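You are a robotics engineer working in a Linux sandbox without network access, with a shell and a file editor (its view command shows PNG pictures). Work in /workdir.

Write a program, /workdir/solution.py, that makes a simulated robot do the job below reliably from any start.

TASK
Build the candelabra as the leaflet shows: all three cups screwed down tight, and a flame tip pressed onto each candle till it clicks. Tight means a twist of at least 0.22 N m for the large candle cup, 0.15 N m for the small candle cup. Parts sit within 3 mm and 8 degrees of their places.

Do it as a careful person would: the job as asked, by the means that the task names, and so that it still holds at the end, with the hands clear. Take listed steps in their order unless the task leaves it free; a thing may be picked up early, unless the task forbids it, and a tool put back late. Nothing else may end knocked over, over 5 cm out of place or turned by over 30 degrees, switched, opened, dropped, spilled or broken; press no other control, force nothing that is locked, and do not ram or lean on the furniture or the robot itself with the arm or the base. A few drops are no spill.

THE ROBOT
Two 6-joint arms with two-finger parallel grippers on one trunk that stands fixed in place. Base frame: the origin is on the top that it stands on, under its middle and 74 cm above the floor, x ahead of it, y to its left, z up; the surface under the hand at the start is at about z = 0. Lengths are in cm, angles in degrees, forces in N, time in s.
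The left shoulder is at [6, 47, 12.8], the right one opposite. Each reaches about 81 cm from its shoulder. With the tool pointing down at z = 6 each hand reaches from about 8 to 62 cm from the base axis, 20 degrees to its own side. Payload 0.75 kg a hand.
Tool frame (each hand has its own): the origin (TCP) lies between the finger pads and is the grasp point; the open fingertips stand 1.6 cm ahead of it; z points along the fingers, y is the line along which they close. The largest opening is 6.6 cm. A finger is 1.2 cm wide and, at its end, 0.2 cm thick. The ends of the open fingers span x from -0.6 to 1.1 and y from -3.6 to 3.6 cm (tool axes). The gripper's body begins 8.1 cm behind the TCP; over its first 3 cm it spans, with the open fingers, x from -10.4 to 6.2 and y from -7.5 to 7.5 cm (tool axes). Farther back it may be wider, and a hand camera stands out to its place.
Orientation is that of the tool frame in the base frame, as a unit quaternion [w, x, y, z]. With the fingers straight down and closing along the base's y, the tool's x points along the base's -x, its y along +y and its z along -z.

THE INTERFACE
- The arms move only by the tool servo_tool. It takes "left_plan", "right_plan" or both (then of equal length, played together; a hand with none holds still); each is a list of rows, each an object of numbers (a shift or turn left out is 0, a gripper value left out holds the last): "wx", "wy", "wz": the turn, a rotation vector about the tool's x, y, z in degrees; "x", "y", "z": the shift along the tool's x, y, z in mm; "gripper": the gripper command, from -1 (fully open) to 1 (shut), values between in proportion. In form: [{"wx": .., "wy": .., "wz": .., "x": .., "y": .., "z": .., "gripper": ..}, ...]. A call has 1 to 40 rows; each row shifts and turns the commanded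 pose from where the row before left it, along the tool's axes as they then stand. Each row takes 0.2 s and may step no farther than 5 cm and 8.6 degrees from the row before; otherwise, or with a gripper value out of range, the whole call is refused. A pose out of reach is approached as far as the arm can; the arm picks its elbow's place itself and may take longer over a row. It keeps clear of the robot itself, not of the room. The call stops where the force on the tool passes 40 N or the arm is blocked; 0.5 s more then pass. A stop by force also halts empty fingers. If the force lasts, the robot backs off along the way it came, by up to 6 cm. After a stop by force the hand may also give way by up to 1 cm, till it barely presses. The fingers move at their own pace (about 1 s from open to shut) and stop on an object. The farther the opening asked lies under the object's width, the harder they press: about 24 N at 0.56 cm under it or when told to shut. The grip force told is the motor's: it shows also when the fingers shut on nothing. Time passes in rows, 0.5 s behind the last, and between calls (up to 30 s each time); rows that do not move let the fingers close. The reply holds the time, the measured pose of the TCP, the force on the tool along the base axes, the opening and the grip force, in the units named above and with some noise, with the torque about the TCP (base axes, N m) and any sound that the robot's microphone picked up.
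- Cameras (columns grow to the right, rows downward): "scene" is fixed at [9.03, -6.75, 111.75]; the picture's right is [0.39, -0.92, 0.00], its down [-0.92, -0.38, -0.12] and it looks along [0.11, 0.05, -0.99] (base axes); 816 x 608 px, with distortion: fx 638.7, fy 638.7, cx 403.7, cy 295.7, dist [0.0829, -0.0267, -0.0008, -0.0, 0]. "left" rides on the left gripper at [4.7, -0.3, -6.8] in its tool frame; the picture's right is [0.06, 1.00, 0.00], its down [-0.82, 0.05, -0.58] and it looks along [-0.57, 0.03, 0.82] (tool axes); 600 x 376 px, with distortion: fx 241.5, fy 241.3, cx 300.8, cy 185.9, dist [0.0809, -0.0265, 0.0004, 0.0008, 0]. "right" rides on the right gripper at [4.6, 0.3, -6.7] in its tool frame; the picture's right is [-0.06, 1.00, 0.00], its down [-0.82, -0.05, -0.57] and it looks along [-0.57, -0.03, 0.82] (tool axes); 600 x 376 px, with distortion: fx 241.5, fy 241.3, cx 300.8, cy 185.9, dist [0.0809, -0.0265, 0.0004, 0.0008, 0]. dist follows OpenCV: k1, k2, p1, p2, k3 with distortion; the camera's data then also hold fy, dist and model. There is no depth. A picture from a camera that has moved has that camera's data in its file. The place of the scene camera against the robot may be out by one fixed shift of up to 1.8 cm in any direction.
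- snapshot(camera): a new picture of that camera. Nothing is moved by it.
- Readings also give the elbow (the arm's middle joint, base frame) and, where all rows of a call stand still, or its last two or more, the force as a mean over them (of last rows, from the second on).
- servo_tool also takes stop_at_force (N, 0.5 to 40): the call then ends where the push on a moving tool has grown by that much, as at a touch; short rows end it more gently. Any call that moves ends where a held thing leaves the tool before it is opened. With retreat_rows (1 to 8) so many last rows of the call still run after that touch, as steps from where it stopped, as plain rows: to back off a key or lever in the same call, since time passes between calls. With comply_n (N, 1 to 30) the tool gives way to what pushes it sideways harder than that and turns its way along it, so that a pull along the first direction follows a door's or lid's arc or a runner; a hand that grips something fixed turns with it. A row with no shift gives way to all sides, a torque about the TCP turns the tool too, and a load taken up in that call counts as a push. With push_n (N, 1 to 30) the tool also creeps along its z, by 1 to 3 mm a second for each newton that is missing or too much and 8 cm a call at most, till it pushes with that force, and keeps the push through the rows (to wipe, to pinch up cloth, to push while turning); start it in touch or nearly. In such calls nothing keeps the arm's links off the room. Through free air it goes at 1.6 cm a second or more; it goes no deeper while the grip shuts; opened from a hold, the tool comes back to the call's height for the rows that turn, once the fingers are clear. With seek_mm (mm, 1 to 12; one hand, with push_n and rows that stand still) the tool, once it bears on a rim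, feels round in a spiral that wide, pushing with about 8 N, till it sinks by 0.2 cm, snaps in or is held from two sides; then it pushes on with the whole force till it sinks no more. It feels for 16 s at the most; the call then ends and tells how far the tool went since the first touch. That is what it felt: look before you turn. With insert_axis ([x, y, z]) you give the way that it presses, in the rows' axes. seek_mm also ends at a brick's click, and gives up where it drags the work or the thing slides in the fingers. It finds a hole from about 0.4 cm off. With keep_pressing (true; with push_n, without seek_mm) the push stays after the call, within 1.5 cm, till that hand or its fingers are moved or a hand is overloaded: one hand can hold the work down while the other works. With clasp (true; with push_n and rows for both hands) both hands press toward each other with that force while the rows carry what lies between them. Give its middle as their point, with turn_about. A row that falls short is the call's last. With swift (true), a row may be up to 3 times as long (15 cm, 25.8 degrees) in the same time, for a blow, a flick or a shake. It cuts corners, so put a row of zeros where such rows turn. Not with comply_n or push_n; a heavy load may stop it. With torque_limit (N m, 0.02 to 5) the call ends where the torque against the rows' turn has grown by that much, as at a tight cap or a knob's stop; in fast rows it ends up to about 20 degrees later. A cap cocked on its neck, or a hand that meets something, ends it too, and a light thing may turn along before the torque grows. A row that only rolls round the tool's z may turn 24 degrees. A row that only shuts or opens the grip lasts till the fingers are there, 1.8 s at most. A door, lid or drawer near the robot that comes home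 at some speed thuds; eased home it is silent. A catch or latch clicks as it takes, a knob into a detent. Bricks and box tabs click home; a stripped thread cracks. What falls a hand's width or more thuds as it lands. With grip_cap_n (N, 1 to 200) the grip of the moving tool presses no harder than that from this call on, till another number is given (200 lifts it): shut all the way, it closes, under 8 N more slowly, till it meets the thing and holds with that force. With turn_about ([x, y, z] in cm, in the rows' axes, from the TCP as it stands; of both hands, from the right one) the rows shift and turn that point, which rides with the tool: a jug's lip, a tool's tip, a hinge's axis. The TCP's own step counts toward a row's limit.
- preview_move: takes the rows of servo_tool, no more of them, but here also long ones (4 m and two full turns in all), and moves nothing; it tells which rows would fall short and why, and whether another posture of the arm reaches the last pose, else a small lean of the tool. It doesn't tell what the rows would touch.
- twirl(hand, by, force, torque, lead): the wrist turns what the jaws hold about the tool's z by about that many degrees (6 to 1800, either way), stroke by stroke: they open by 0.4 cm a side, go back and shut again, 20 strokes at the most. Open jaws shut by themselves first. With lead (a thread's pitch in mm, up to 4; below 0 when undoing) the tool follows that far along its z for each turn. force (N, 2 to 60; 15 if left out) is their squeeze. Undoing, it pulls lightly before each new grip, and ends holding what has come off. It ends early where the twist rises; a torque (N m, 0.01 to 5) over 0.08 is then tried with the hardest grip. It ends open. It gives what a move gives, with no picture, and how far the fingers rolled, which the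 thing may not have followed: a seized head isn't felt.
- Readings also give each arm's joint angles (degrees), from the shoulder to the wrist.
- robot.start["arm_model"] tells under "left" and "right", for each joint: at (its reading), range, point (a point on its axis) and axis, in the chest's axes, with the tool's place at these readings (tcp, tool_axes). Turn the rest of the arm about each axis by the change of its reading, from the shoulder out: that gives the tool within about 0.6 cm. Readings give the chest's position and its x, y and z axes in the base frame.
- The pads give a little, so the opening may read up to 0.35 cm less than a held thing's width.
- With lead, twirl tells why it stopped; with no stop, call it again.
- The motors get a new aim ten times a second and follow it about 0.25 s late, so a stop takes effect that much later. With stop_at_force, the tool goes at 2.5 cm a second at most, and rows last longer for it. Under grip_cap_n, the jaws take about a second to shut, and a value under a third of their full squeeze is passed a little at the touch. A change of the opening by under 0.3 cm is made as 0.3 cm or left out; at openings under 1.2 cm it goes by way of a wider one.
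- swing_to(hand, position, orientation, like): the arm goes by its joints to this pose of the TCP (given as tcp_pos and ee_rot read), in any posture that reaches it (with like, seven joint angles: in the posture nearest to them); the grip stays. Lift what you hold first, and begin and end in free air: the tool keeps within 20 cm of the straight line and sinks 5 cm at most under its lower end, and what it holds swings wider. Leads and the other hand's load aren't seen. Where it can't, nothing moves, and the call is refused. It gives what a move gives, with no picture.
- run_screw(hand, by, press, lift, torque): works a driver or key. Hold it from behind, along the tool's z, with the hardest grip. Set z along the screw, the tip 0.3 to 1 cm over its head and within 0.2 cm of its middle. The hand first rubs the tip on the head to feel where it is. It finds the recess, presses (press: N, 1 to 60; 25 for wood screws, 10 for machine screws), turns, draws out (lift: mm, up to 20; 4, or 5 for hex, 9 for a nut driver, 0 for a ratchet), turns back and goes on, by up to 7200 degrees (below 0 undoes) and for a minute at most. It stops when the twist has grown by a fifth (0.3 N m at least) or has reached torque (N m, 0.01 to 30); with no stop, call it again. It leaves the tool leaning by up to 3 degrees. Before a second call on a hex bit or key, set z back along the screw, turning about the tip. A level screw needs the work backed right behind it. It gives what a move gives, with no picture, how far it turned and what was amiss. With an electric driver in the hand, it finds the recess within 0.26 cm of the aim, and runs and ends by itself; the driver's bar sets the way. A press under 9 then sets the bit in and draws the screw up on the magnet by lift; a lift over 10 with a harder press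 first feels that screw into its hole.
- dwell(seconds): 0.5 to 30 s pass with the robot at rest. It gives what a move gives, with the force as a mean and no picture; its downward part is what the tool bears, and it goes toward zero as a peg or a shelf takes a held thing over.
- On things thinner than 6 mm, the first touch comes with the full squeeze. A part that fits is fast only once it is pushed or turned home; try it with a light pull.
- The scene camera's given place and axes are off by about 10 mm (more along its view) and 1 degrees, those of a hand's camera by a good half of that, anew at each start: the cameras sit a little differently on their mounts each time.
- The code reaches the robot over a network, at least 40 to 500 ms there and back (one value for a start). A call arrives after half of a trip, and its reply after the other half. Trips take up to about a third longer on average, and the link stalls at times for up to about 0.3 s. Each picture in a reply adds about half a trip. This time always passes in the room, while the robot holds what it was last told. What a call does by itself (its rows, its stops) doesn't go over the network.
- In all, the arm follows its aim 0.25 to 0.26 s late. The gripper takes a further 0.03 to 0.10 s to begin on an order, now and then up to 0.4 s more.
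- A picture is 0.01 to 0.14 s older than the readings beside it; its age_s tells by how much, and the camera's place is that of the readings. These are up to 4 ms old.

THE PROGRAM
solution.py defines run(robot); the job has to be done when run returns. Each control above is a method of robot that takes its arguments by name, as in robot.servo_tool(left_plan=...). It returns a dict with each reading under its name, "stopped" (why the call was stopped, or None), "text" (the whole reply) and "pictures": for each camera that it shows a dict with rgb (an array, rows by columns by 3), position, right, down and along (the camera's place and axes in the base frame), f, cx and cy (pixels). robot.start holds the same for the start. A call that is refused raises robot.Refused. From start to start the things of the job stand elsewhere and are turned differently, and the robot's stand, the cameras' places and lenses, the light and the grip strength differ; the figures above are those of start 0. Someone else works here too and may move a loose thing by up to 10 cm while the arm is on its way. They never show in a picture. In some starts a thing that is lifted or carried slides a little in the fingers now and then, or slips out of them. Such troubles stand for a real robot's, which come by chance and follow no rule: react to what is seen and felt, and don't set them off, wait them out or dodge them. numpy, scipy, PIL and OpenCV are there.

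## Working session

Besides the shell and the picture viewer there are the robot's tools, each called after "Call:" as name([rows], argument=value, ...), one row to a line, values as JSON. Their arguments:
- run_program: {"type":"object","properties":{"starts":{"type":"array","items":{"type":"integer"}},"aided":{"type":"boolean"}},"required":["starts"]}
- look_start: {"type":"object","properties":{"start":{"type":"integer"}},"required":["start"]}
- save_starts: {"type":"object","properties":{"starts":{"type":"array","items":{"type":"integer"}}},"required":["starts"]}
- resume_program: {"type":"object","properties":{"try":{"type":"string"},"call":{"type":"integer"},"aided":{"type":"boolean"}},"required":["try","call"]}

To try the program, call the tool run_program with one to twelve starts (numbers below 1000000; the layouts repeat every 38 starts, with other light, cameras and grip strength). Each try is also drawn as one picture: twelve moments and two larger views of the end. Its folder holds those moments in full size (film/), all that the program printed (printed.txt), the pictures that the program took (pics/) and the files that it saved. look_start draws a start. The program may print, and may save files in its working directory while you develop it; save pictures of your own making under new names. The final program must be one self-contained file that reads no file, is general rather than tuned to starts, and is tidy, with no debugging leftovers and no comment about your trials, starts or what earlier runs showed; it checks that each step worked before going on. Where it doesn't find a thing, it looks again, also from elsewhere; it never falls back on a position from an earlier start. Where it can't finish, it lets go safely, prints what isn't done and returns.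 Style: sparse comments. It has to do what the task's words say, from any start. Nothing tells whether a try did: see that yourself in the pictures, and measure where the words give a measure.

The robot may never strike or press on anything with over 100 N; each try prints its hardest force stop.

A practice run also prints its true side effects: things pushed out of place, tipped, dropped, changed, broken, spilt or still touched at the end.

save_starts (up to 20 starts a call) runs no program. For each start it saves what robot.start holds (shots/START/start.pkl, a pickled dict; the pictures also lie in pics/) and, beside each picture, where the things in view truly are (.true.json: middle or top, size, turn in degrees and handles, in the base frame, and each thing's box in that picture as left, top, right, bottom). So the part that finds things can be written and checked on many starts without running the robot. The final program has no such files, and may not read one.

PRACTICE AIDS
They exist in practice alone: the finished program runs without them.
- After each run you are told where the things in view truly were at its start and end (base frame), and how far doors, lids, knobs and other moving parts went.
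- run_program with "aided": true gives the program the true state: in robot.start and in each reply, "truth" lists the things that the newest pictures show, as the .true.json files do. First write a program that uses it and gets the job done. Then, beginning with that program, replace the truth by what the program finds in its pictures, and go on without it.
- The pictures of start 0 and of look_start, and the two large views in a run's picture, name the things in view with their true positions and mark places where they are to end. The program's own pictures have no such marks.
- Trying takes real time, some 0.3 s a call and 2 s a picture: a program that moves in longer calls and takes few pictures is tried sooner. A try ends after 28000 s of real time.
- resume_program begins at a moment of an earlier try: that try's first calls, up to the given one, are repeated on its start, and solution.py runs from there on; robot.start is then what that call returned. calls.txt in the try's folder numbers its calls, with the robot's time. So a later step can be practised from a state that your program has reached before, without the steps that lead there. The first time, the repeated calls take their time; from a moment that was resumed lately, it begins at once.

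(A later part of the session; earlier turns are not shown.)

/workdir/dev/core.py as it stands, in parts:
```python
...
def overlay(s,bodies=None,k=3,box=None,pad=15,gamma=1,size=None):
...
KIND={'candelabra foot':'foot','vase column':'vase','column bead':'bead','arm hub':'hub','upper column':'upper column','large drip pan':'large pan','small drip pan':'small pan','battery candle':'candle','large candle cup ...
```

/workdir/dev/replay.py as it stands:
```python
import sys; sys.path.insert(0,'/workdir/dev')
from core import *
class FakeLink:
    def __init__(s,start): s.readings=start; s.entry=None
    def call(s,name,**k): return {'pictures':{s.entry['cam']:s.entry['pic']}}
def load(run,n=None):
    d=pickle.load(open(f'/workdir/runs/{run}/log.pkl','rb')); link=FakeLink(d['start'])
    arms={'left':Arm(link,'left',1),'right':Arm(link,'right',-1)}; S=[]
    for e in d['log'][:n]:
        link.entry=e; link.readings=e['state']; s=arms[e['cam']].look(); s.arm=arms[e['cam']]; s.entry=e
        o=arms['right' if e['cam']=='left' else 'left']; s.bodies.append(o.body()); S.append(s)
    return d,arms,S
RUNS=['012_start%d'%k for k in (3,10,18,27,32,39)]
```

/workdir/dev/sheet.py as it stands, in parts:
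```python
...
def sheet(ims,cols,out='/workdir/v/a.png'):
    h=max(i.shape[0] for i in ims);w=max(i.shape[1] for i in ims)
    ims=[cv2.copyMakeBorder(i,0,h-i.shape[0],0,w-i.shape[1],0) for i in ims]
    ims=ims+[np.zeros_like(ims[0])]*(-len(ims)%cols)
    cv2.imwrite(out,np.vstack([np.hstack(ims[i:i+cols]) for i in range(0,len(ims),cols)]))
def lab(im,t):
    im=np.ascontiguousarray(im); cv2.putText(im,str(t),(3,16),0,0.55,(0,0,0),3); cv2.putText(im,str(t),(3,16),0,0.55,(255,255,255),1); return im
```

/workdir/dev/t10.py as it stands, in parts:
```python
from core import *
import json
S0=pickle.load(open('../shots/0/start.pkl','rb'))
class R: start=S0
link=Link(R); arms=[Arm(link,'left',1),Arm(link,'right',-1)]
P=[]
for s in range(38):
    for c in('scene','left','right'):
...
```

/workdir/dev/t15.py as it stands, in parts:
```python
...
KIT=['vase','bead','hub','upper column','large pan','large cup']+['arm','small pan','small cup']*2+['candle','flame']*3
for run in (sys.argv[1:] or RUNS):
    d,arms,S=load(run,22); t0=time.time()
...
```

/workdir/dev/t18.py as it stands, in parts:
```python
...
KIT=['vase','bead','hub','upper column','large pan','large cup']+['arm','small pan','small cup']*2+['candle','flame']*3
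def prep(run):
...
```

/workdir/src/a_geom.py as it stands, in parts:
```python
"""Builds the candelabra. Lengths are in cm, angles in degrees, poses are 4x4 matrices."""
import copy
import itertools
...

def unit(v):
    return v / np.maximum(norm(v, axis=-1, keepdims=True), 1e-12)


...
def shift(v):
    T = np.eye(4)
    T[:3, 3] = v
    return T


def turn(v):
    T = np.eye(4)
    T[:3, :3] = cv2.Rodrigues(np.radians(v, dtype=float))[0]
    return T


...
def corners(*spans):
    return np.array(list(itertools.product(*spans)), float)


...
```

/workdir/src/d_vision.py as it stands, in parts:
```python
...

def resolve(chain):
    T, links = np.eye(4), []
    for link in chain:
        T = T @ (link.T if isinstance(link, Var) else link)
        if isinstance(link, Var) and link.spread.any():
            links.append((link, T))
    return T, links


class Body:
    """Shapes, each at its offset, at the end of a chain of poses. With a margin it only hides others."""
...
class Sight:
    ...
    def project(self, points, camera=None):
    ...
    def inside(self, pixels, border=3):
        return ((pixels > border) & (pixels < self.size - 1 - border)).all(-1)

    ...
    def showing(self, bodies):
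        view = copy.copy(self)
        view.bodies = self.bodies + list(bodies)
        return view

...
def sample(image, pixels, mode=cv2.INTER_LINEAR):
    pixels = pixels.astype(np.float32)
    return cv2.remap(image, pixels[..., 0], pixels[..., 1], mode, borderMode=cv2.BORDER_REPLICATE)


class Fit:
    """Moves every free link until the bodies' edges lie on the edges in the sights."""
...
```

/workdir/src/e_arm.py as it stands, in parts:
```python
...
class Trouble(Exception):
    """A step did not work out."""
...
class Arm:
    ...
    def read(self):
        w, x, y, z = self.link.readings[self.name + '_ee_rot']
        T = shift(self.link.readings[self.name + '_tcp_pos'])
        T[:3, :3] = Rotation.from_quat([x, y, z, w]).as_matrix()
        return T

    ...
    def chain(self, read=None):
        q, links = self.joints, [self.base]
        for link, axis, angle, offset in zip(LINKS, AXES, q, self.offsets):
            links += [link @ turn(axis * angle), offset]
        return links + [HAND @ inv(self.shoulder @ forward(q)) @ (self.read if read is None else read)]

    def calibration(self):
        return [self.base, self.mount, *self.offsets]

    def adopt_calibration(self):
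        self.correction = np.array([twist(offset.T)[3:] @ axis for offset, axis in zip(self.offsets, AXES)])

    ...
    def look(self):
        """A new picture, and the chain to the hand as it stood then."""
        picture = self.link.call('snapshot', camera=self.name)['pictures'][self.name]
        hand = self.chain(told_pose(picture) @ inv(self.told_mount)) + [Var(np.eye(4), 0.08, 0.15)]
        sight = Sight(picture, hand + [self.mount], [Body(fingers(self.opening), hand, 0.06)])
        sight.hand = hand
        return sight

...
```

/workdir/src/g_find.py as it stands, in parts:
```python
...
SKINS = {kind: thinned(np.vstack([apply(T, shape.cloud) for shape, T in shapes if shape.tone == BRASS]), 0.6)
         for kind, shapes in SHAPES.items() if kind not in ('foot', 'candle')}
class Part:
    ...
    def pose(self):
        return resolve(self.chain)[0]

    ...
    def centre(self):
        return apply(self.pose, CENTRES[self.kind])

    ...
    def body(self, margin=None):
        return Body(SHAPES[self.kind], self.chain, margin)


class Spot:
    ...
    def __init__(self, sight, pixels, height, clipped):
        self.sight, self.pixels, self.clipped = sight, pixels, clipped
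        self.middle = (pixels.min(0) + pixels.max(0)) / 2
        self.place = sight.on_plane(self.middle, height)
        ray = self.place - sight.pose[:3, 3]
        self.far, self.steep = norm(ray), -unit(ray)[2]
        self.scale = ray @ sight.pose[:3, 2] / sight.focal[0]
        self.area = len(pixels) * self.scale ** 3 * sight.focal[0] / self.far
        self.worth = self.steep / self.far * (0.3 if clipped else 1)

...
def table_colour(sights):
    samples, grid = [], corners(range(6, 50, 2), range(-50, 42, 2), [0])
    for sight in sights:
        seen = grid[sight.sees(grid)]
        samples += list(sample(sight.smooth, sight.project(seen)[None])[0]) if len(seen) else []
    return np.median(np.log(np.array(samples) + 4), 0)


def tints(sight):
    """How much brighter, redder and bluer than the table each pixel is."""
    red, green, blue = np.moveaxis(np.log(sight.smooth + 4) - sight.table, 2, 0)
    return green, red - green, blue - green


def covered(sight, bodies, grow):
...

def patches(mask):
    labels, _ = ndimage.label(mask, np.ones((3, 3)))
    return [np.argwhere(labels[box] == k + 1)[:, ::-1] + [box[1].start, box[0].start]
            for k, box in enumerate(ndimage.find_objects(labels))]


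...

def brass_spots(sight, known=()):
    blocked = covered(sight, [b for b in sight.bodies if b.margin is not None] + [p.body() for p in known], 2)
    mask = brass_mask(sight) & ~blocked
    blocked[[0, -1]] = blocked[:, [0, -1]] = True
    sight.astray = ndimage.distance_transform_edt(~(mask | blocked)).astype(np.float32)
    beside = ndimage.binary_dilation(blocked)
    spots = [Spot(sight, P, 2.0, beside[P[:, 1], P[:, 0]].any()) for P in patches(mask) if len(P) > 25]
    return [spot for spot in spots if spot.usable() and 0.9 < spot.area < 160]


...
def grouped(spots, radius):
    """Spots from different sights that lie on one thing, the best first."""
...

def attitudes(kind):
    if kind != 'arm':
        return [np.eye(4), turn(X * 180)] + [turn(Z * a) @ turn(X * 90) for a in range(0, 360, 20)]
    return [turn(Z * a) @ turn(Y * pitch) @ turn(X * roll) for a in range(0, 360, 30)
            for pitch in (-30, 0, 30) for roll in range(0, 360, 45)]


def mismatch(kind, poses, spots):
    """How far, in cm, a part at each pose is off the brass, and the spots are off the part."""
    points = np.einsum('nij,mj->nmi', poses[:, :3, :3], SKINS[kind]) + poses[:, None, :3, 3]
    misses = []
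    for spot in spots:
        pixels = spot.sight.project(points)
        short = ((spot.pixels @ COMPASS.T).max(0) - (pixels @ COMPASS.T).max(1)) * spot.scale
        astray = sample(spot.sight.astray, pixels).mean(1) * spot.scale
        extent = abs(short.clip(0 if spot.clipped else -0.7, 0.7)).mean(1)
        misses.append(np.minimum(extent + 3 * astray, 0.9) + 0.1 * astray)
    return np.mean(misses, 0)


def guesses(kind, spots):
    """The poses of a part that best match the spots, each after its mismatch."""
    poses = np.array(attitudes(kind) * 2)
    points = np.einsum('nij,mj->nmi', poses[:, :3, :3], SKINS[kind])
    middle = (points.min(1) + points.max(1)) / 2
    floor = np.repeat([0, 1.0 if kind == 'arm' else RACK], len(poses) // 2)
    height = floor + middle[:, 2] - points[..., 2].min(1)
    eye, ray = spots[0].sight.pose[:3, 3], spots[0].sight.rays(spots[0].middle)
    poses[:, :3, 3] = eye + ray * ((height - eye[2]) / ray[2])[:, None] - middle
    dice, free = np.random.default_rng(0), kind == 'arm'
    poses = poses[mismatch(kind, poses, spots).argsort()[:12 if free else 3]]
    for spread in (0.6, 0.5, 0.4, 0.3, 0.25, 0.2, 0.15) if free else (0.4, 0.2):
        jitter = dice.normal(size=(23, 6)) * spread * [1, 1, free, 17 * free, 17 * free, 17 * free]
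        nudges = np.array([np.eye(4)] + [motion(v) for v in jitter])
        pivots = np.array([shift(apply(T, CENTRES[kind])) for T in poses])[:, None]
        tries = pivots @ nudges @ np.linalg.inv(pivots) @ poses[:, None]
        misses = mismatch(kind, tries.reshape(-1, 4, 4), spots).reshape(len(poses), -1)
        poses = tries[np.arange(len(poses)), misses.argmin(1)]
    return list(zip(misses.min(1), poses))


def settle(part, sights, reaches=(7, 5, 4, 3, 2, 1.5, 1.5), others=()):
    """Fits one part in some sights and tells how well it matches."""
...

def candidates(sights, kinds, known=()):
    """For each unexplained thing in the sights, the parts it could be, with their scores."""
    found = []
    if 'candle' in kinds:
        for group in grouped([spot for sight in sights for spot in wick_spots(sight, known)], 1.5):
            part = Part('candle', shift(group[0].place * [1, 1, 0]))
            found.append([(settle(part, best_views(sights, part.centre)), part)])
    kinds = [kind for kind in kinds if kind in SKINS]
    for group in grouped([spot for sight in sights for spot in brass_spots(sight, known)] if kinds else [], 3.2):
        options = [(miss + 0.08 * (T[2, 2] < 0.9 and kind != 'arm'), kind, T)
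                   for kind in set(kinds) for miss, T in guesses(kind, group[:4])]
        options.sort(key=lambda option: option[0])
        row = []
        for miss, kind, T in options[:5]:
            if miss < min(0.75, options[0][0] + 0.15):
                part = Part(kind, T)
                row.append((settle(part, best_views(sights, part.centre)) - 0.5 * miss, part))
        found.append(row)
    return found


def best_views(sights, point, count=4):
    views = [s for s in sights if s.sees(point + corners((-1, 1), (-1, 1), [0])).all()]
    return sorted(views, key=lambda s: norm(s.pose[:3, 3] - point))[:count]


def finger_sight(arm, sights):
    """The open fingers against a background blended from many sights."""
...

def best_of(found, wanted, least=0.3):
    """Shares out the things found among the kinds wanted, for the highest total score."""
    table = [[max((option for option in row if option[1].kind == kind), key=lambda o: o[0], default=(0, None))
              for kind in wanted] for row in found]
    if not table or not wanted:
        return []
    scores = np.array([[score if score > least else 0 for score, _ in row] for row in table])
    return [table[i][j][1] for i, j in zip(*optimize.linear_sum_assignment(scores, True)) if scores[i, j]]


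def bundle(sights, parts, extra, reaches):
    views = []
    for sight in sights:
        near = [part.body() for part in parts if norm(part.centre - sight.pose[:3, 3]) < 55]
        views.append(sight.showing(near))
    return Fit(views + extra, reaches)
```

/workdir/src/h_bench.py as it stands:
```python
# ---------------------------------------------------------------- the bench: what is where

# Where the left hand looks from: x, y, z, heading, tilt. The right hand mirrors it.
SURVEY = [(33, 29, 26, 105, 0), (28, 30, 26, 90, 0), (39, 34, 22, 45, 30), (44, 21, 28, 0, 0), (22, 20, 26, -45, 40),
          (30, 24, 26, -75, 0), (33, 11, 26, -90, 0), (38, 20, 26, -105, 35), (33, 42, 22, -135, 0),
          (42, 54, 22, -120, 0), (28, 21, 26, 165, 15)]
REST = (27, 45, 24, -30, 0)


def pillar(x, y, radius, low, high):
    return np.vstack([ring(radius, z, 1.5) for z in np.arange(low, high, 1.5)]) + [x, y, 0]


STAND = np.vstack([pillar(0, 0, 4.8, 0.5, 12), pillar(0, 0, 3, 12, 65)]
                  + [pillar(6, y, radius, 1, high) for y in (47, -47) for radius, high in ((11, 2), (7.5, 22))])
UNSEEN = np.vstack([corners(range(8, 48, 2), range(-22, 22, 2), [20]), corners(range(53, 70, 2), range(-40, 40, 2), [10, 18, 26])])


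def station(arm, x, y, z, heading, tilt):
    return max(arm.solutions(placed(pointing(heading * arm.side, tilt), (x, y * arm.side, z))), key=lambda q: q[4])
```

View /workdir/v/a.png

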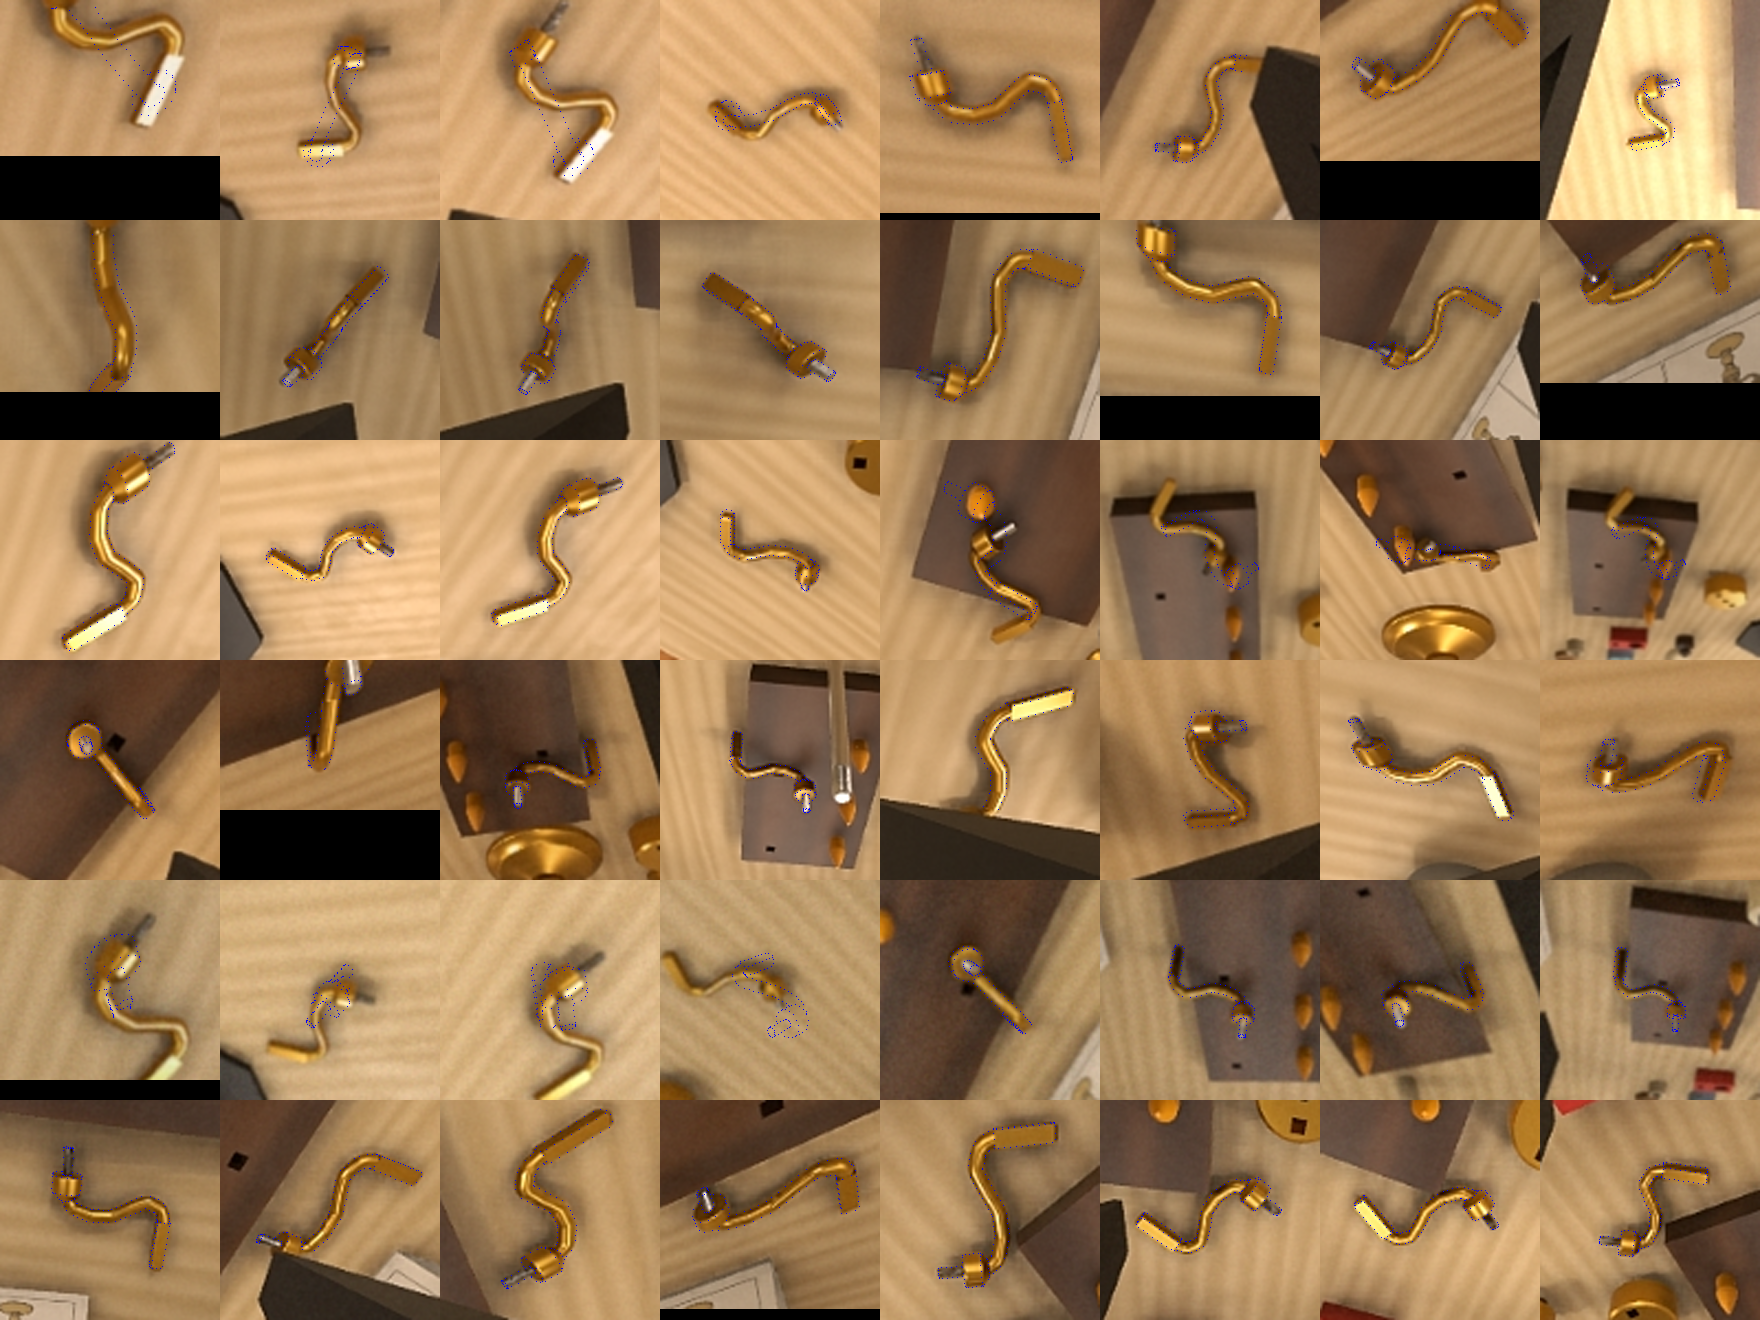

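```bash
cd /workdir; python - <<'EOF'
p='/workdir/src/g_find.py'; s=open(p).read()
a=s.index('def patches'); b=s.index('def brass_spots')
s=s[:a]+'''def patches(mask, bridge=1):
    labels = ndimage.label(cv2.dilate(mask.astype(np.uint8), np.ones((bridge, bridge))), np.ones((3, 3)))[0] * mask
    return [np.argwhere(labels[box] == k + 1)[:, ::-1] + [box[1].start, box[0].start]
            for k, box in enumerate(ndimage.find_objects(labels))]


def brass_mask(sight):
    bright, red, blue = tints(sight)
    yellow = (bright > -1.5) & (red < 0.12 - 0.45 * blue)
    glint = (bright - cv2.morphologyEx(bright, cv2.MORPH_OPEN, np.ones((17, 17))) > 0.15) & (bright > 0.1)
    fringe = (yellow & (blue < -0.16)) | (glint & (red < -0.06))
    mask = ndimage.binary_dilation(yellow & (blue < -0.27), iterations=6, mask=fringe)
    return ndimage.binary_fill_holes(cv2.morphologyEx(mask.astype(np.uint8), cv2.MORPH_CLOSE, np.ones((3, 3))))


'''+s[b:]
s=s.replace("for P in patches(mask) if len(P) > 25]","for P in patches(mask, 3) if len(P) > 25]")
s=s.replace("self.worth = self.steep / self.far * (0.3 if clipped else 1)","self.worth = self.steep / self.far * (0.3 if clipped else 1) * min(self.area, 6) ** 0.5")
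s=s.replace("misses.append(np.minimum(extent + 3 * astray, 0.9) + 0.1 * astray)","misses.append(np.minimum(extent * (0.4 if kind == 'arm' else 1) + 3 * astray, 0.9) + 0.3 * astray)")
s=s.replace("[:12 if free else 3]]","[:24 if free else 3]]").replace("(0.6, 0.5, 0.4, 0.3, 0.25, 0.2, 0.15) if free","(0.8, 0.7, 0.6, 0.5, 0.4, 0.3, 0.25, 0.2, 0.15) if free")
open(p,'w').write(s)
EOF
cd dev; python t18.py
```

```text
012_start3 [16.8, 26.8, 0.7] 90 [(10, 0, (8.4)), (0, 0, (8.9)), (8, 0, (10.5)), (9, 0, (10.2)), (17, 0, (9.7))]  [0.77 0.78 0.79 0.78 0.25 0.25 0.26 0.37] 0.8 0.4
012_start3 [44.5, 14.9, 0.7] 90 [(3, 0, (12.0)), (17, 0, (10.3)), (18, 0, (9.9)), (16, 0, (9.6)), (6, 1, (6.4))]  [0.79 0.5  0.52 0.52 0.18 0.25 0.28 0.33] 1.3 0.4
012_start10 [44.3, 38.8, 1.5] 29 [(0, 0, (8.4)), (1, 0, (9.0)), (3, 0, (8.9)), (8, 1, (7.4)), (9, 1, (6.7))]  [0.86 0.86 0.87 0.48 0.15 0.15 0.24 0.32] 0.5 0.6
012_start10 [42.2, 13.5, 0.7] 90 [(6, 0, (12.2)), (5, 0, (11.2)), (4, 0, (10.4)), (17, 0, (10.9)), (18, 0, (9.2))]  [0.77 0.76 0.76 0.76 0.11 0.12 0.13 0.13] 0.8 0.3
012_start18 [10.2, 28.3, 0.7] 90 [(1, 0, (11.9)), (0, 0, (11.6)), (10, 0, (10.0)), (8, 0, (10.0)), (9, 0, (9.9))]  [0.88 0.88 0.88 0.87 0.16 0.16 0.17 0.21] 1.0 0.3
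012_start18 [35.8, 15.7, 2.7] 72 [(5, 0, (15.6)), (17, 0, (17.0)), (9, 0, (14.9)), (6, 1, (11.3)), (4, 1, (11.0))]  [0.71 0.72 0.53 0.44 0.25 0.4  0.4  0.43] 0.6 0.4
012_start27 [38.1, 20.7, 3.1] 6 [(5, 0, (10.0)), (17, 0, (9.1)), (9, 0, (12.3)), (3, 1, (4.8)), (4, 1, (5.6))]  [0.74 0.72 0.72 0.72 0.2  0.2  0.2  0.23] 0.7 0.4
012_start27 [12.9, -0.5, 0.7] 90 [(6, 0, (11.8)), (21, 0, (11.4)), (10, 0, (11.8)), (18, 0, (11.1)), (7, 0, (10.7))]  [0.82 0.82 0.54 0.76 0.15 0.16 0.3  0.4 ] 0.8 0.5
012_start32 [13.7, 30.4, 0.7] 90 [(1, 0, (10.6)), (0, 0, (9.0)), (8, 0, (9.6)), (10, 0, (4.2)), (9, 0, (9.4))]  [0.73 0.73 0.48 0.48 0.33 0.35 0.43 0.44] 0.6 0.3
012_start32 [39.2, 17.7, 3.1] 12 [(5, 0, (9.8)), (17, 0, (9.3)), (9, 0, (12.2)), (18, 0, (7.8)), (6, 1, (6.9))]  [0.67 0.68 0.6  0.62 0.52 0.52 0.53 0.54] 0.6 0.3
012_start39 [47.7, 21.1, 0.7] 90 [(3, 0, (12.2)), (8, 0, (11.8)), (4, 0, (11.0)), (17, 0, (10.0)), (5, 1, (10.0))]  [0.8  0.81 0.8  0.81 0.13 0.14 0.15 0.18] 0.6 0.3
012_start39 [31.4, 38.8, 0.7] 90 [(8, 0, (11.6)), (1, 0, (11.8)), (0, 0, (11.7)), (9, 0, (11.6))]  [0.87 0.86 0.86 0.87 0.11 0.12 0.12 0.14] 0.7 0.4
```

```bash
cd /workdir/dev; cat > t19.py <<'EOF'
from t18 import *
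for run in RUNS:
    d,arms,S,foot=prep(run); t0=time.time()
    tr={}
    for e in [d['start']]+d['log']:
        for t in e['truth'] or []:
            if t['name'] in KIND: tr[(KIND[t['name']],round(t['centre'][0]/2),round(t['centre'][1]/2))]=t
    parts=[foot]; want=list(KIT)
    for k in range(2):
        found=candidates(S,want,parts); new=best_of(found,want,.42)
        sc={id(p):s for row in found for s,p in row}
        rej=sorted([max(row,key=lambda o:o[0]) for row in found if row and not any(p in new for _,p in row)],key=lambda o:-o[0])[:3]
        for p in new: want.remove(p.kind)
        parts+=new; out=[]
        for p in sorted(new,key=lambda p:p.kind):
            e=min([norm(t['centre']-p.centre) for k,t in tr.items() if k[0]==p.kind],default=9); out.append(f'{p.kind} {sc[id(p)]:.2f}'+(f' !{p.centre}' if e>.7 else '')+(' FLIP' if p.pose[2,2]<.9 and p.kind!='arm' else ''))
        print(run,k,round(time.time()-t0),'|'.join(out),'missing',want,'rej',[(p.kind,round(float(s),2)) for s,p in rej])
        if not want: break
EOF
python t19.py
```

```text
012_start3 0 33 arm 0.68 ![45.26 15.21  0.14]|arm 0.65|bead 0.74 ![ 44.52 -13.66   1.  ]|candle 0.84 ![ 36.01 -56.6    3.35]|candle 0.86|candle 0.84 ![ 32.07 -19.48   3.35]|flame 0.68|flame 0.76 ![27.98  7.37  3.6 ]|flame 0.75 ![28.35 14.4   3.63]|large pan 0.58 ![ 33.13 -37.36   2.54]|small pan 0.65 ![ 32.44 -45.82   2.58]|small pan 0.71 ![ 33.87 -29.     2.63]|upper column 0.78 ![ 45.86 -23.07   2.8 ]|vase 0.71 ![47.09 -2.13  2.4 ] missing ['hub', 'large cup', 'small cup', 'small cup'] rej [('candle', 0.46), ('candle', 0.43), ('candle', 0.4)]
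012_start3 1 37 hub 0.55|large cup 0.42 ![ 32.54 -46.79   2.26] FLIP|small cup 0.69 missing ['small cup'] rej [('small cup', 0.31), ('small cup', 0.16), ('small cup', 0.15)]
012_start10 0 35 arm 0.68|arm 0.77|bead 0.66|candle 0.70|candle 0.71|candle 0.73|flame 0.80 ![29.32 24.57  3.62]|flame 0.83|flame 0.72 ![29.15 17.65  3.64]|large pan 0.61|small cup 0.65|small pan 0.57|small pan 0.49|upper column 0.76|vase 0.76 missing ['hub', 'large cup', 'small cup'] rej [('candle', 0.4), ('arm', 0.39), ('arm', 0.35)]
012_start10 1 40 hub 0.64 missing ['large cup', 'small cup'] rej [('small cup', 0.27), ('hub', 0.24), ('hub', 0.24)]
012_start18 0 31 arm 0.50|arm 0.80 ![ 9.72 27.97  0.31]|bead 0.73|candle 0.61|candle 0.73|candle 0.67|flame 0.80 ![32.27 34.09  3.54]|flame 0.82 ![32.44 27.12  3.59]|large cup 0.77|large pan 0.75|small cup 0.75|small pan 0.70|small pan 0.61|vase 0.78 missing ['hub', 'upper column', 'small cup', 'flame'] rej [('candle', 0.43), ('candle', 0.41), ('candle', 0.38)]
012_start18 1 35 flame 0.67 ![32.78 20.14  3.58]|hub 0.81|upper column 0.71 missing ['small cup'] rej [('flame', 0.3), ('small cup', 0.3), ('small cup', 0.25)]
012_start27 0 35 arm 0.71|arm 0.71|bead 0.75 ![ 26.75 -10.18   1.  ]|candle 0.85 ![ 49.31 -28.74   3.35]|candle 0.81 ![ 13.13 -30.77   3.35]|candle 0.80 ![ 23.25 -45.     3.35]|flame 0.80 ![32.07 25.83  3.6 ]|flame 0.79|flame 0.71 ![30.99 19.03  3.6 ]|large pan 0.71 ![ 35.44 -25.75   2.56]|small cup 0.84 ![ 21.46 -21.52   1.7 ]|small cup 0.72 ![ 48.52 -21.11   1.7 ]|small pan 0.75 ![ 34.96 -34.3    2.56]|upper column 0.72 ![37.37 -9.55  2.8 ]|vase 0.73 ![43.59 -5.2   2.4 ] missing ['hub', 'large cup', 'small pan'] rej [('arm', 0.61), ('candle', 0.43), ('candle', 0.4)]
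012_start27 1 39 hub 0.78 ![44.54  4.24  1.38]|small pan 0.62 ![ 35.93 -17.17   2.61] missing ['large cup'] rej [('small pan', 0.22), ('large cup', 0.18), ('small pan', 0.17)]
012_start32 0 32 arm 0.55|bead 0.59|candle 0.73|candle 0.71|candle 0.70|flame 0.70 ![31.13 27.18  3.64]|flame 0.66 ![31.76 13.08  3.57]|flame 0.76 ![31.7  20.12  3.6 ]|large pan 0.58|small cup 0.67|small cup 0.71|small pan 0.58|upper column 0.75 missing ['vase', 'hub', 'large cup', 'arm', 'small pan'] rej [('small pan', 0.41), ('candle', 0.38), ('arm', 0.38)]
012_start32 1 50  missing ['vase', 'hub', 'large cup', 'arm', 'small pan'] rej [('arm', 0.42), ('arm', 0.4), ('arm', 0.31)]
012_start39 0 35 arm 0.77|arm 0.71 ![48.48 21.34  0.23]|bead 0.74|candle 0.77|candle 0.71|candle 0.63|flame 0.78 ![34.05 25.19  3.61]|flame 0.84|flame 0.73 ![33.93 18.1   3.59]|hub 0.78|large cup 0.84|large pan 0.75|small cup 0.80|small cup 0.69|small pan 0.66|small pan 0.64|upper column 0.77|vase 0.83 ![35.51  7.    2.4 ] missing [] rej [('candle', 0.38), ('candle', 0.36), ('candle', 0.36)]
```

```bash
cd /workdir; python - <<'EOF'
p='/workdir/src/g_find.py'; s=open(p).read()
s=s.replace('''        pixels = spot.sight.project(points)
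        short''','''        pixels = spot.sight.project(points)
        slip = (spot.middle - (pixels.min(1) + pixels.max(1)) / 2).clip(-2.5, 2.5) * (not spot.clipped)
        pixels += slip[:, None]
        short''')
s=s.replace("+ 0.3 * astray)\n","+ 0.3 * astray\n                      + 0.1 * norm(slip, axis=1) * spot.scale)\n")
a=s.index('        options = [(miss + 0.08'); b=s.index('        found.append(row)')
s=s[:a]+'''        options = [sorted(((miss + 0.08 * (T[2, 2] < 0.9 and kind != 'arm'), kind, T) for miss, T in guesses(kind, group[:4])),
                          key=lambda option: option[0])[:3] for kind in sorted(set(kinds))]
        row = []
        for miss, kind, T in itertools.chain(*sorted(options, key=lambda best: best[0][0])[:4]):
            if miss < 0.7:
                part = Part(kind, T)
                row.append((settle(part, best_views(sights, part.centre)) - 0.4 * miss, part))
'''+s[b:]
open(p,'w').write(s)
p='/workdir/dev/t19.py'; s=open(p).read()
s=s.replace("    parts=[foot]; want","""    import json
    for f in glob.glob('/workdir/shots/%d/pics/*.true.json'%(int(run.split('start')[1])%38)):
        j=json.load(open(f))
        for t in (j if isinstance(j,list) else j['things']):
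            if t['name'] in KIND: tr.setdefault((KIND[t['name']],round(t['centre'][0]/2),round(t['centre'][1]/2)),t)
    parts=[foot]; want""").replace("if e>.7 else","if e>1 and p.kind!='flame' else").replace("for run in RUNS","for run in (sys.argv[1:] or RUNS)").replace("        if not want: break","        if not want: break\n    for k,t in tr.items():\n        if k[0] in want and min(norm(t['centre']-p.centre) for p in parts)>1: print('   not found',k[0],t['centre'],[S.index(s) for s in best_views(S,np.array(t['centre']))])")
open(p,'w').write(s)
EOF
cd dev; (python t19.py 012_start3 012_start10 012_start18 > /tmp/a.txt &  python t19.py 012_start27 012_start32 012_start39 > /tmp/b.txt; wait); cat /tmp/a.txt /tmp/b.txt
```

```text
012_start3 0 42 arm 0.72|arm 0.69|bead 0.77|candle 0.84|candle 0.86|candle 0.84|flame 0.77|flame 0.82|flame 0.81|hub 0.60|large cup 0.62|large pan 0.65|small cup 0.81|small pan 0.70|small pan 0.78|upper column 0.86|vase 0.78 missing ['small cup'] rej [('flame', 0.47), ('candle', 0.46), ('candle', 0.43)]
012_start3 1 43 small cup 0.75 missing [] rej [('small cup', 0.2), ('small cup', 0.17)]
012_start10 0 48 arm 0.70|arm 0.81|bead 0.71|candle 0.70|candle 0.71|candle 0.73|flame 0.82|flame 0.86|flame 0.78|hub 0.69|large pan 0.64|small cup 0.74|small cup 0.62|small pan 0.65|small pan 0.56|upper column 0.81|vase 0.81 missing ['large cup'] rej [('flame', 0.56), ('flame', 0.41), ('candle', 0.4)]
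012_start10 1 51  missing ['large cup'] rej [('large cup', 0.37), ('large cup', 0.24), ('large cup', 0.22)]
   not found large cup [8.6, -5.0, 1.7] [17, 18, 10, 7]
012_start18 0 38 arm 0.46|arm 0.84|bead 0.73|candle 0.61|candle 0.73|candle 0.67|flame 0.84|flame 0.79|hub 0.84|large cup 0.81|large pan 0.70|small cup 0.78|small cup 0.80|small pan 0.74|small pan 0.63|upper column 0.79|vase 0.76 missing ['flame'] rej [('candle', 0.43), ('candle', 0.41), ('candle', 0.38)]
012_start18 1 39 flame 0.72 missing [] rej [('flame', 0.46), ('flame', 0.29), ('flame', 0.28)]
012_start27 0 46 arm 0.76|arm 0.78|bead 0.81|candle 0.85 ![ 49.31 -28.74   3.35]|candle 0.81|candle 0.80 ![ 23.25 -45.     3.35]|flame 0.83|flame 0.82|flame 0.75|hub 0.81|large cup 0.85|large pan 0.68 ![ 35.46 -25.73   2.42]|small cup 0.87|small cup 0.81|small pan 0.76|small pan 0.58|upper column 0.75|vase 0.76 missing [] rej [('arm', 0.68), ('flame', 0.49), ('candle', 0.43)]
012_start32 0 41 arm 0.58|arm 0.57|bead 0.71|candle 0.73|candle 0.71|candle 0.70|flame 0.78|flame 0.80|flame 0.80|hub 0.70|large cup 0.80|large pan 0.64|small cup 0.80|small cup 0.75|small pan 0.49 FLIP|small pan 0.60|upper column 0.80|vase 0.69 missing [] rej [('flame', 0.73), ('small cup', 0.39), ('candle', 0.38)]
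012_start39 0 43 arm 0.83|arm 0.76|bead 0.78|candle 0.77|candle 0.71|candle 0.63|flame 0.82|flame 0.85|flame 0.79|hub 0.83|large cup 0.88|large pan 0.81|small cup 0.84|small cup 0.73|small pan 0.68|small pan 0.66|upper column 0.80|vase 0.84 missing [] rej [('flame', 0.55), ('arm', 0.4), ('candle', 0.38)]
```

```bash
cd /workdir/dev; cat > t20.py <<'EOF'
from t18 import *
d,arms,S,foot=prep('012_start10'); c=np.array([8.6,-5,1.7]); ims=[]
for s in best_views(S,c,6):
    x,y=s.project(c).astype(int); box=(max(0,x-60),max(0,y-60),min(600,x+60),min(376,y+60))
    ims.append(overlay(s,[Part('large cup',shift(c*[1,1,0])).body()],box=box,size=300))
    ims.append(cv2.resize(np.dstack([brass_mask(s)[box[1]:box[3],box[0]:box[2]].astype(np.uint8)*255]*3),ims[-1].shape[1::-1]))
sheet(ims,6)
for g in grouped([p for s in S for p in brass_spots(s,[foot])],3.2):
    if norm(g[0].place-c)<8: print([(S.index(p.sight),bool(p.clipped),round(float(p.area),1),p.place.round(1).tolist()) for p in g])
EOF
python t20.py
```

```text
[(10, False, 14.8, [8.4, -5.4, 2.0]), (18, False, 15.1, [7.9, -4.7, 2.0]), (17, True, 15.0, [7.9, -4.7, 2.0]), (21, True, 8.0, [9.1, -4.6, 2.0]), (6, True, 1.6, [9.5, -3.2, 2.0])]
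```

View /workdir/v/a.png

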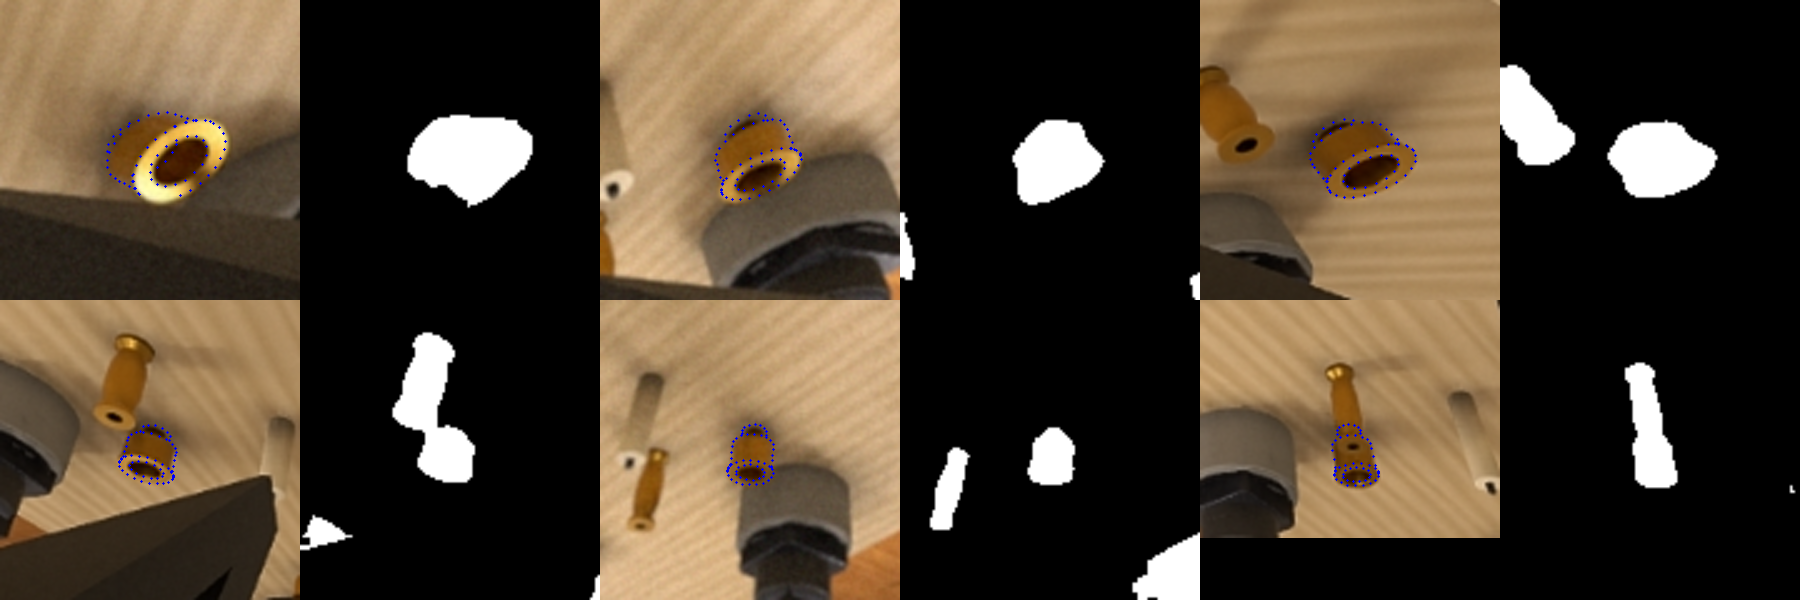

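```bash
cd /workdir; python - <<'EOF'
p='/workdir/src/g_find.py'; s=open(p).read()
s=s.replace("fringe = (yellow & (blue < -0.16)) |","fringe = (yellow & (blue < -0.16) & (bright > -0.2)) |")
s=s.replace("def attitudes(kind):\n    if kind != 'arm':\n        return [np.eye(4), turn(X * 180)] + [turn(Z * a) @ turn(X * 90) for a in range(0, 360, 20)]",
"def attitudes(kind, fallen):\n    if kind != 'arm':\n        return [turn(X * 180)] + [turn(Z * a) @ turn(X * 90) for a in range(0, 360, 20)] if fallen else [np.eye(4)]")
s=s.replace("def guesses(kind, spots):","def guesses(kind, spots, fallen):").replace("attitudes(kind) * 2","attitudes(kind, fallen) * 2")
s=s.replace("def candidates(sights, kinds, known=()):","def candidates(sights, kinds, known, fallen=False):")
s=s.replace('''    """For each unexplained thing in the sights, the parts it could be, with their scores."""''','''    """Parts that could be the unexplained things in the sights, each after its score."""''')
a=s.index("            found.append([(settle(part"); b=s.index('def best_views')
s=s[:a]+'''            found.append((settle(part, best_views(sights, part.centre)), part))
    kinds = sorted(set(kinds) & set(SKINS))
    for group in grouped([spot for sight in sights for spot in brass_spots(sight, known)] if kinds else [], 3.2):
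        options = [sorted(((miss, kind, T) for miss, T in guesses(kind, group[:4], fallen)), key=first)[:3] for kind in kinds]
        for miss, kind, T in itertools.chain(*sorted(options, key=lambda best: best[0][0])[:5]):
            if miss < 0.8:
                part = Part(kind, T)
                found.append((settle(part, best_views(sights, part.centre)) - 0.25 * miss, part))
    return found


def identify(sights, wanted, known, least=0.5):
    """Finds as many of the kinds wanted as the sights show, taking them off the list."""
    parts = []
    for fallen in (False, False, True):
        for score, part in sorted(candidates(sights, wanted, known + parts, fallen) if wanted else [], key=first)[::-1]:
            if score > least and part.kind in wanted and all(norm(part.centre - p.centre) > 2.2 for p in known + parts):
                wanted.remove(part.kind)
                parts.append(part)
    return parts


'''+s[b:]
a=s.index('def best_of'); b=s.index('def bundle'); s=s[:a]+s[b:]
open(p,'w').write(s)
p='/workdir/src/a_geom.py'; s=open(p).read()
s=s.replace("def unit(v):","def first(row):\n    return row[0]\n\n\ndef unit(v):")
open(p,'w').write(s)

p='/workdir/src/h_bench.py'; s=open(p).read()
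s+='''

KIT = ['vase', 'bead', 'hub', 'upper column', 'large pan', 'large cup'] + ['arm', 'small pan', 'small cup'] * 2 \\
    + ['candle', 'flame'] * 3
GRID = corners(np.arange(-4, 72.0), np.arange(-68, 62.0), [0])


def calibrate(arms, sights):
    """Finds the foot and the parts, and with them how the arms and cameras truly stand."""
    grips = []
    for arm in arms:
        own = [sight for sight in sights if sight.arm is arm]
        arm.table = table_colour(own)
        grips.append(finger_sight(arm, own))
        if Fit(grips[-1:], (60, 50, 40, 30, 20, 15, 10, 8, 6, 5, 4, 3, 2, 2)).score() < 0.5:
            raise Trouble(f'the {arm.name} camera does not show its fingers')
    large = [spot for sight in sights for spot in brass_spots(sight) if spot.area > 55 and spot.place[0] < 52]
    spots = max(grouped(large, 9), key=len, default=[])
    if len(spots) < 2:
        raise Trouble('the foot is not to be seen')
    foot = Part('foot', shift(np.median([spot.place for spot in spots], 0) * [1, 1, 0]))
    plate = Body(SHAPES['foot'][:1], foot.chain)
    Fit([spot.sight.showing([plate]) for spot in spots] + grips, (35, 30, 25, 20, 15, 10, 8, 6, 4))
    bundle(sights, [foot], grips, (8, 6, 5, 4, 3, 2))
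    links = [var for arm in arms for var in arm.calibration()]
    slack = [sight.hand[-1] for sight in sights]
    with spreads(links, 0), spreads(slack, 3):
        parts = [foot] + identify(sights, list(KIT), [foot])
    bundle(sights, parts, grips, (6, 5, 4, 3, 2, 1.5))
    for var in links:
        var.spread = np.zeros(6)
    for arm in arms:
        arm.adopt_calibration()
    return parts


def clutter(sights, parts):
    """How high anything but the parts may stand on each cell of the grid."""
    heights = np.full(len(GRID), 26.0)
    for sight in sights:
        bright, red, blue = tints(sight)
        clear = covered(sight, [part.body() for part in parts], 2)
        bare = (abs(blue) < 0.2) & (blue < 0.09) & (abs(red) < 0.15) & (bright > -0.6)
        rack = (bright < -0.45) & (bright > -1.7) & (red > 0.03) & (blue > -0.35) & (blue < 0.45)
        blocked = covered(sight, [body for body in sight.bodies if body.margin is not None], 2)
        level = np.where(blocked, 99, np.where(bare | clear, 0, np.where(rack, 2.2, 99))).astype(np.float32)
        level = cv2.dilate(cv2.medianBlur(level, 5), np.ones((3, 3)))
        eye = sight.pose[:3, 3]
        for z in (22, 18, 14, 11, 8, 6, 4.5, 3.3, 2.2, 1, 0):
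            points = GRID + Z * z
            pixels = sight.project(points)
            ground = eye + (points - eye) * eye[2] / max(eye[2] - z, 0.1)
            fair = sight.inside(pixels) & (unit(points - eye) @ sight.pose[:3, 2] > 0.4) & (ground[:, 0] < 70)
            free = fair & (sample(level, pixels[None], cv2.INTER_NEAREST)[0] <= z + 0.01)
            heights[free] = np.minimum(heights[free], z)
    return heights
'''
open(p,'w').write(s)
p='/workdir/src/d_vision.py'; s=open(p).read()
s=s.replace('''def resolve(chain):''','''@contextlib.contextmanager
def spreads(links, factor):
    """Lets these links be that much looser for a while."""
    before = [var.spread for var in links]
    for var in links:
        var.spread = var.spread * factor
    yield
    for var, spread in zip(links, before):
        var.spread = spread


def resolve(chain):''')
open(p,'w').write(s)
p='/workdir/src/a_geom.py'; s=open(p).read()
s=s.replace('import copy','import contextlib\nimport copy'); open(p,'w').write(s)
p='/workdir/src/g_find.py'; s=open(p).read()
s=s.replace("- sight.table,","- sight.arm.table,"); open(p,'w').write(s)
p='/workdir/src/e_arm.py'; s=open(p).read()
s=s.replace("sight.hand = hand","sight.arm, sight.hand = self, hand"); open(p,'w').write(s)
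EOF
cd dev; cat > t19.py <<'EOF'
from replay import *
import json
def truths(d,run):
    tr={}
    L=[t for e in [d['start']]+d['log'] for t in e['truth'] or []]
    for f in glob.glob('/workdir/shots/%d/pics/*.true.json'%(int(run.split('start')[1])%38)):
        j=json.load(open(f)); L+=(j if isinstance(j,list) else j['things'])
    for t in L:
        if t['name'] in KIND: tr.setdefault((KIND[t['name']],round(t['centre'][0]/2),round(t['centre'][1]/2)),t)
    return tr
if __name__=='__main__':
  for run in (sys.argv[1:] or RUNS):
    d,arms,S=load(run,22); t0=time.time(); tr=truths(d,run)
    parts=calibrate(list(arms.values()),S); t1=time.time()
    want=list(KIT)+['foot']; E=[]
    for p in parts:
        want.remove(p.kind)
        e=min([t['centre']-p.centre for k,t in tr.items() if k[0]==p.kind],key=norm,default=np.ones(3)*9)
        if norm(e)<1.5:
            if p.kind!='arm': E.append(e)
        elif p.kind!='flame': print('  ?',p.kind,p.centre)
        if p.pose[2,2]<.9 and p.kind!='arm': print('  FLIP',p.kind)
    H=clutter(S,parts); print(run,'missing',want,'err mean',np.mean(E,0),'sd',np.std(E,0),round(t1-t0),round(time.time()-t1,1))
    im=cv2.applyColorMap((np.sqrt(H/26).reshape(76,130)[::-1,::-1]*255).astype(np.uint8),cv2.COLORMAP_JET); im=cv2.resize(im,None,fx=5,fy=5,interpolation=cv2.INTER_NEAREST)
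    for p in parts: cv2.circle(im,(int((61.5-p.centre[1])*5),int((71.5-p.centre[0])*5)),6,(255,255,255),2)
    cv2.imwrite(f'/tmp/h_{run}.png',lab(im,run))
EOF
(python t19.py 012_start3 012_start10 012_start18 > /tmp/a.txt 2>&1 &  python t19.py 012_start27 012_start32 012_start39 > /tmp/b.txt 2>&1; wait); cat /tmp/a.txt /tmp/b.txt; python -c "
from sheet import *; import glob
sheet([cv2.imread(f) for f in sorted(glob.glob('/tmp/h_012*.png'))],2)"
```

```text
012_start3 missing [] err mean [-0.61 -0.14  0.04] sd [0.1  0.08 0.05] 41 0.7
012_start10 missing [] err mean [-0.03 -0.08  0.05] sd [0.08 0.08 0.06] 48 0.6
Traceback (most recent call last):
  File "/workdir/dev/t19.py", line 14, in <module>
    parts=calibrate(list(arms.values()),S); t1=time.time()
  File "/workdir/src/h_bench.py", line 48, in calibrate
    parts = [foot] + identify(sights, list(KIT), [foot])
                     ~~~~~~~~^^^^^^^^^^^^^^^^^^^^^^^^^^^
  File "/workdir/src/g_find.py", line 214, in identify
    for score, part in sorted(candidates(sights, wanted, known + parts, fallen) if wanted else [], key=first)[::-1]:
                              ~~~~~~~~~~^^^^^^^^^^^^^^^^^^^^^^^^^^^^^^^^^^^^^^^
  File "/workdir/src/g_find.py", line 206, in candidates
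    found.append((settle(part, best_views(sights, part.centre)) - 0.25 * miss, part))
                  ~~~~~~^^^^^^^^^^^^^^^^^^^^^^^^^^^^^^^^^^^^^^^
  File "/workdir/src/g_find.py", line 184, in settle
    return Fit(views, reaches).score()
           ~~~^^^^^^^^^^^^^^^^
  File "/workdir/src/d_vision.py", line 164, in __init__
    spread = np.concatenate([var.spread for var in self.columns])
ValueError: need at least one array to concatenate
012_start27 missing [] err mean [-0.79 -0.2   0.02] sd [0.2  0.13 0.03] 47 0.7
012_start32 missing [] err mean [-0.36 -0.18  0.04] sd [0.23 0.08 0.05] 40 0.6
012_start39 missing [] err mean [-0.24  0.02  0.03] sd [0.08 0.07 0.03] 41 0.7
```

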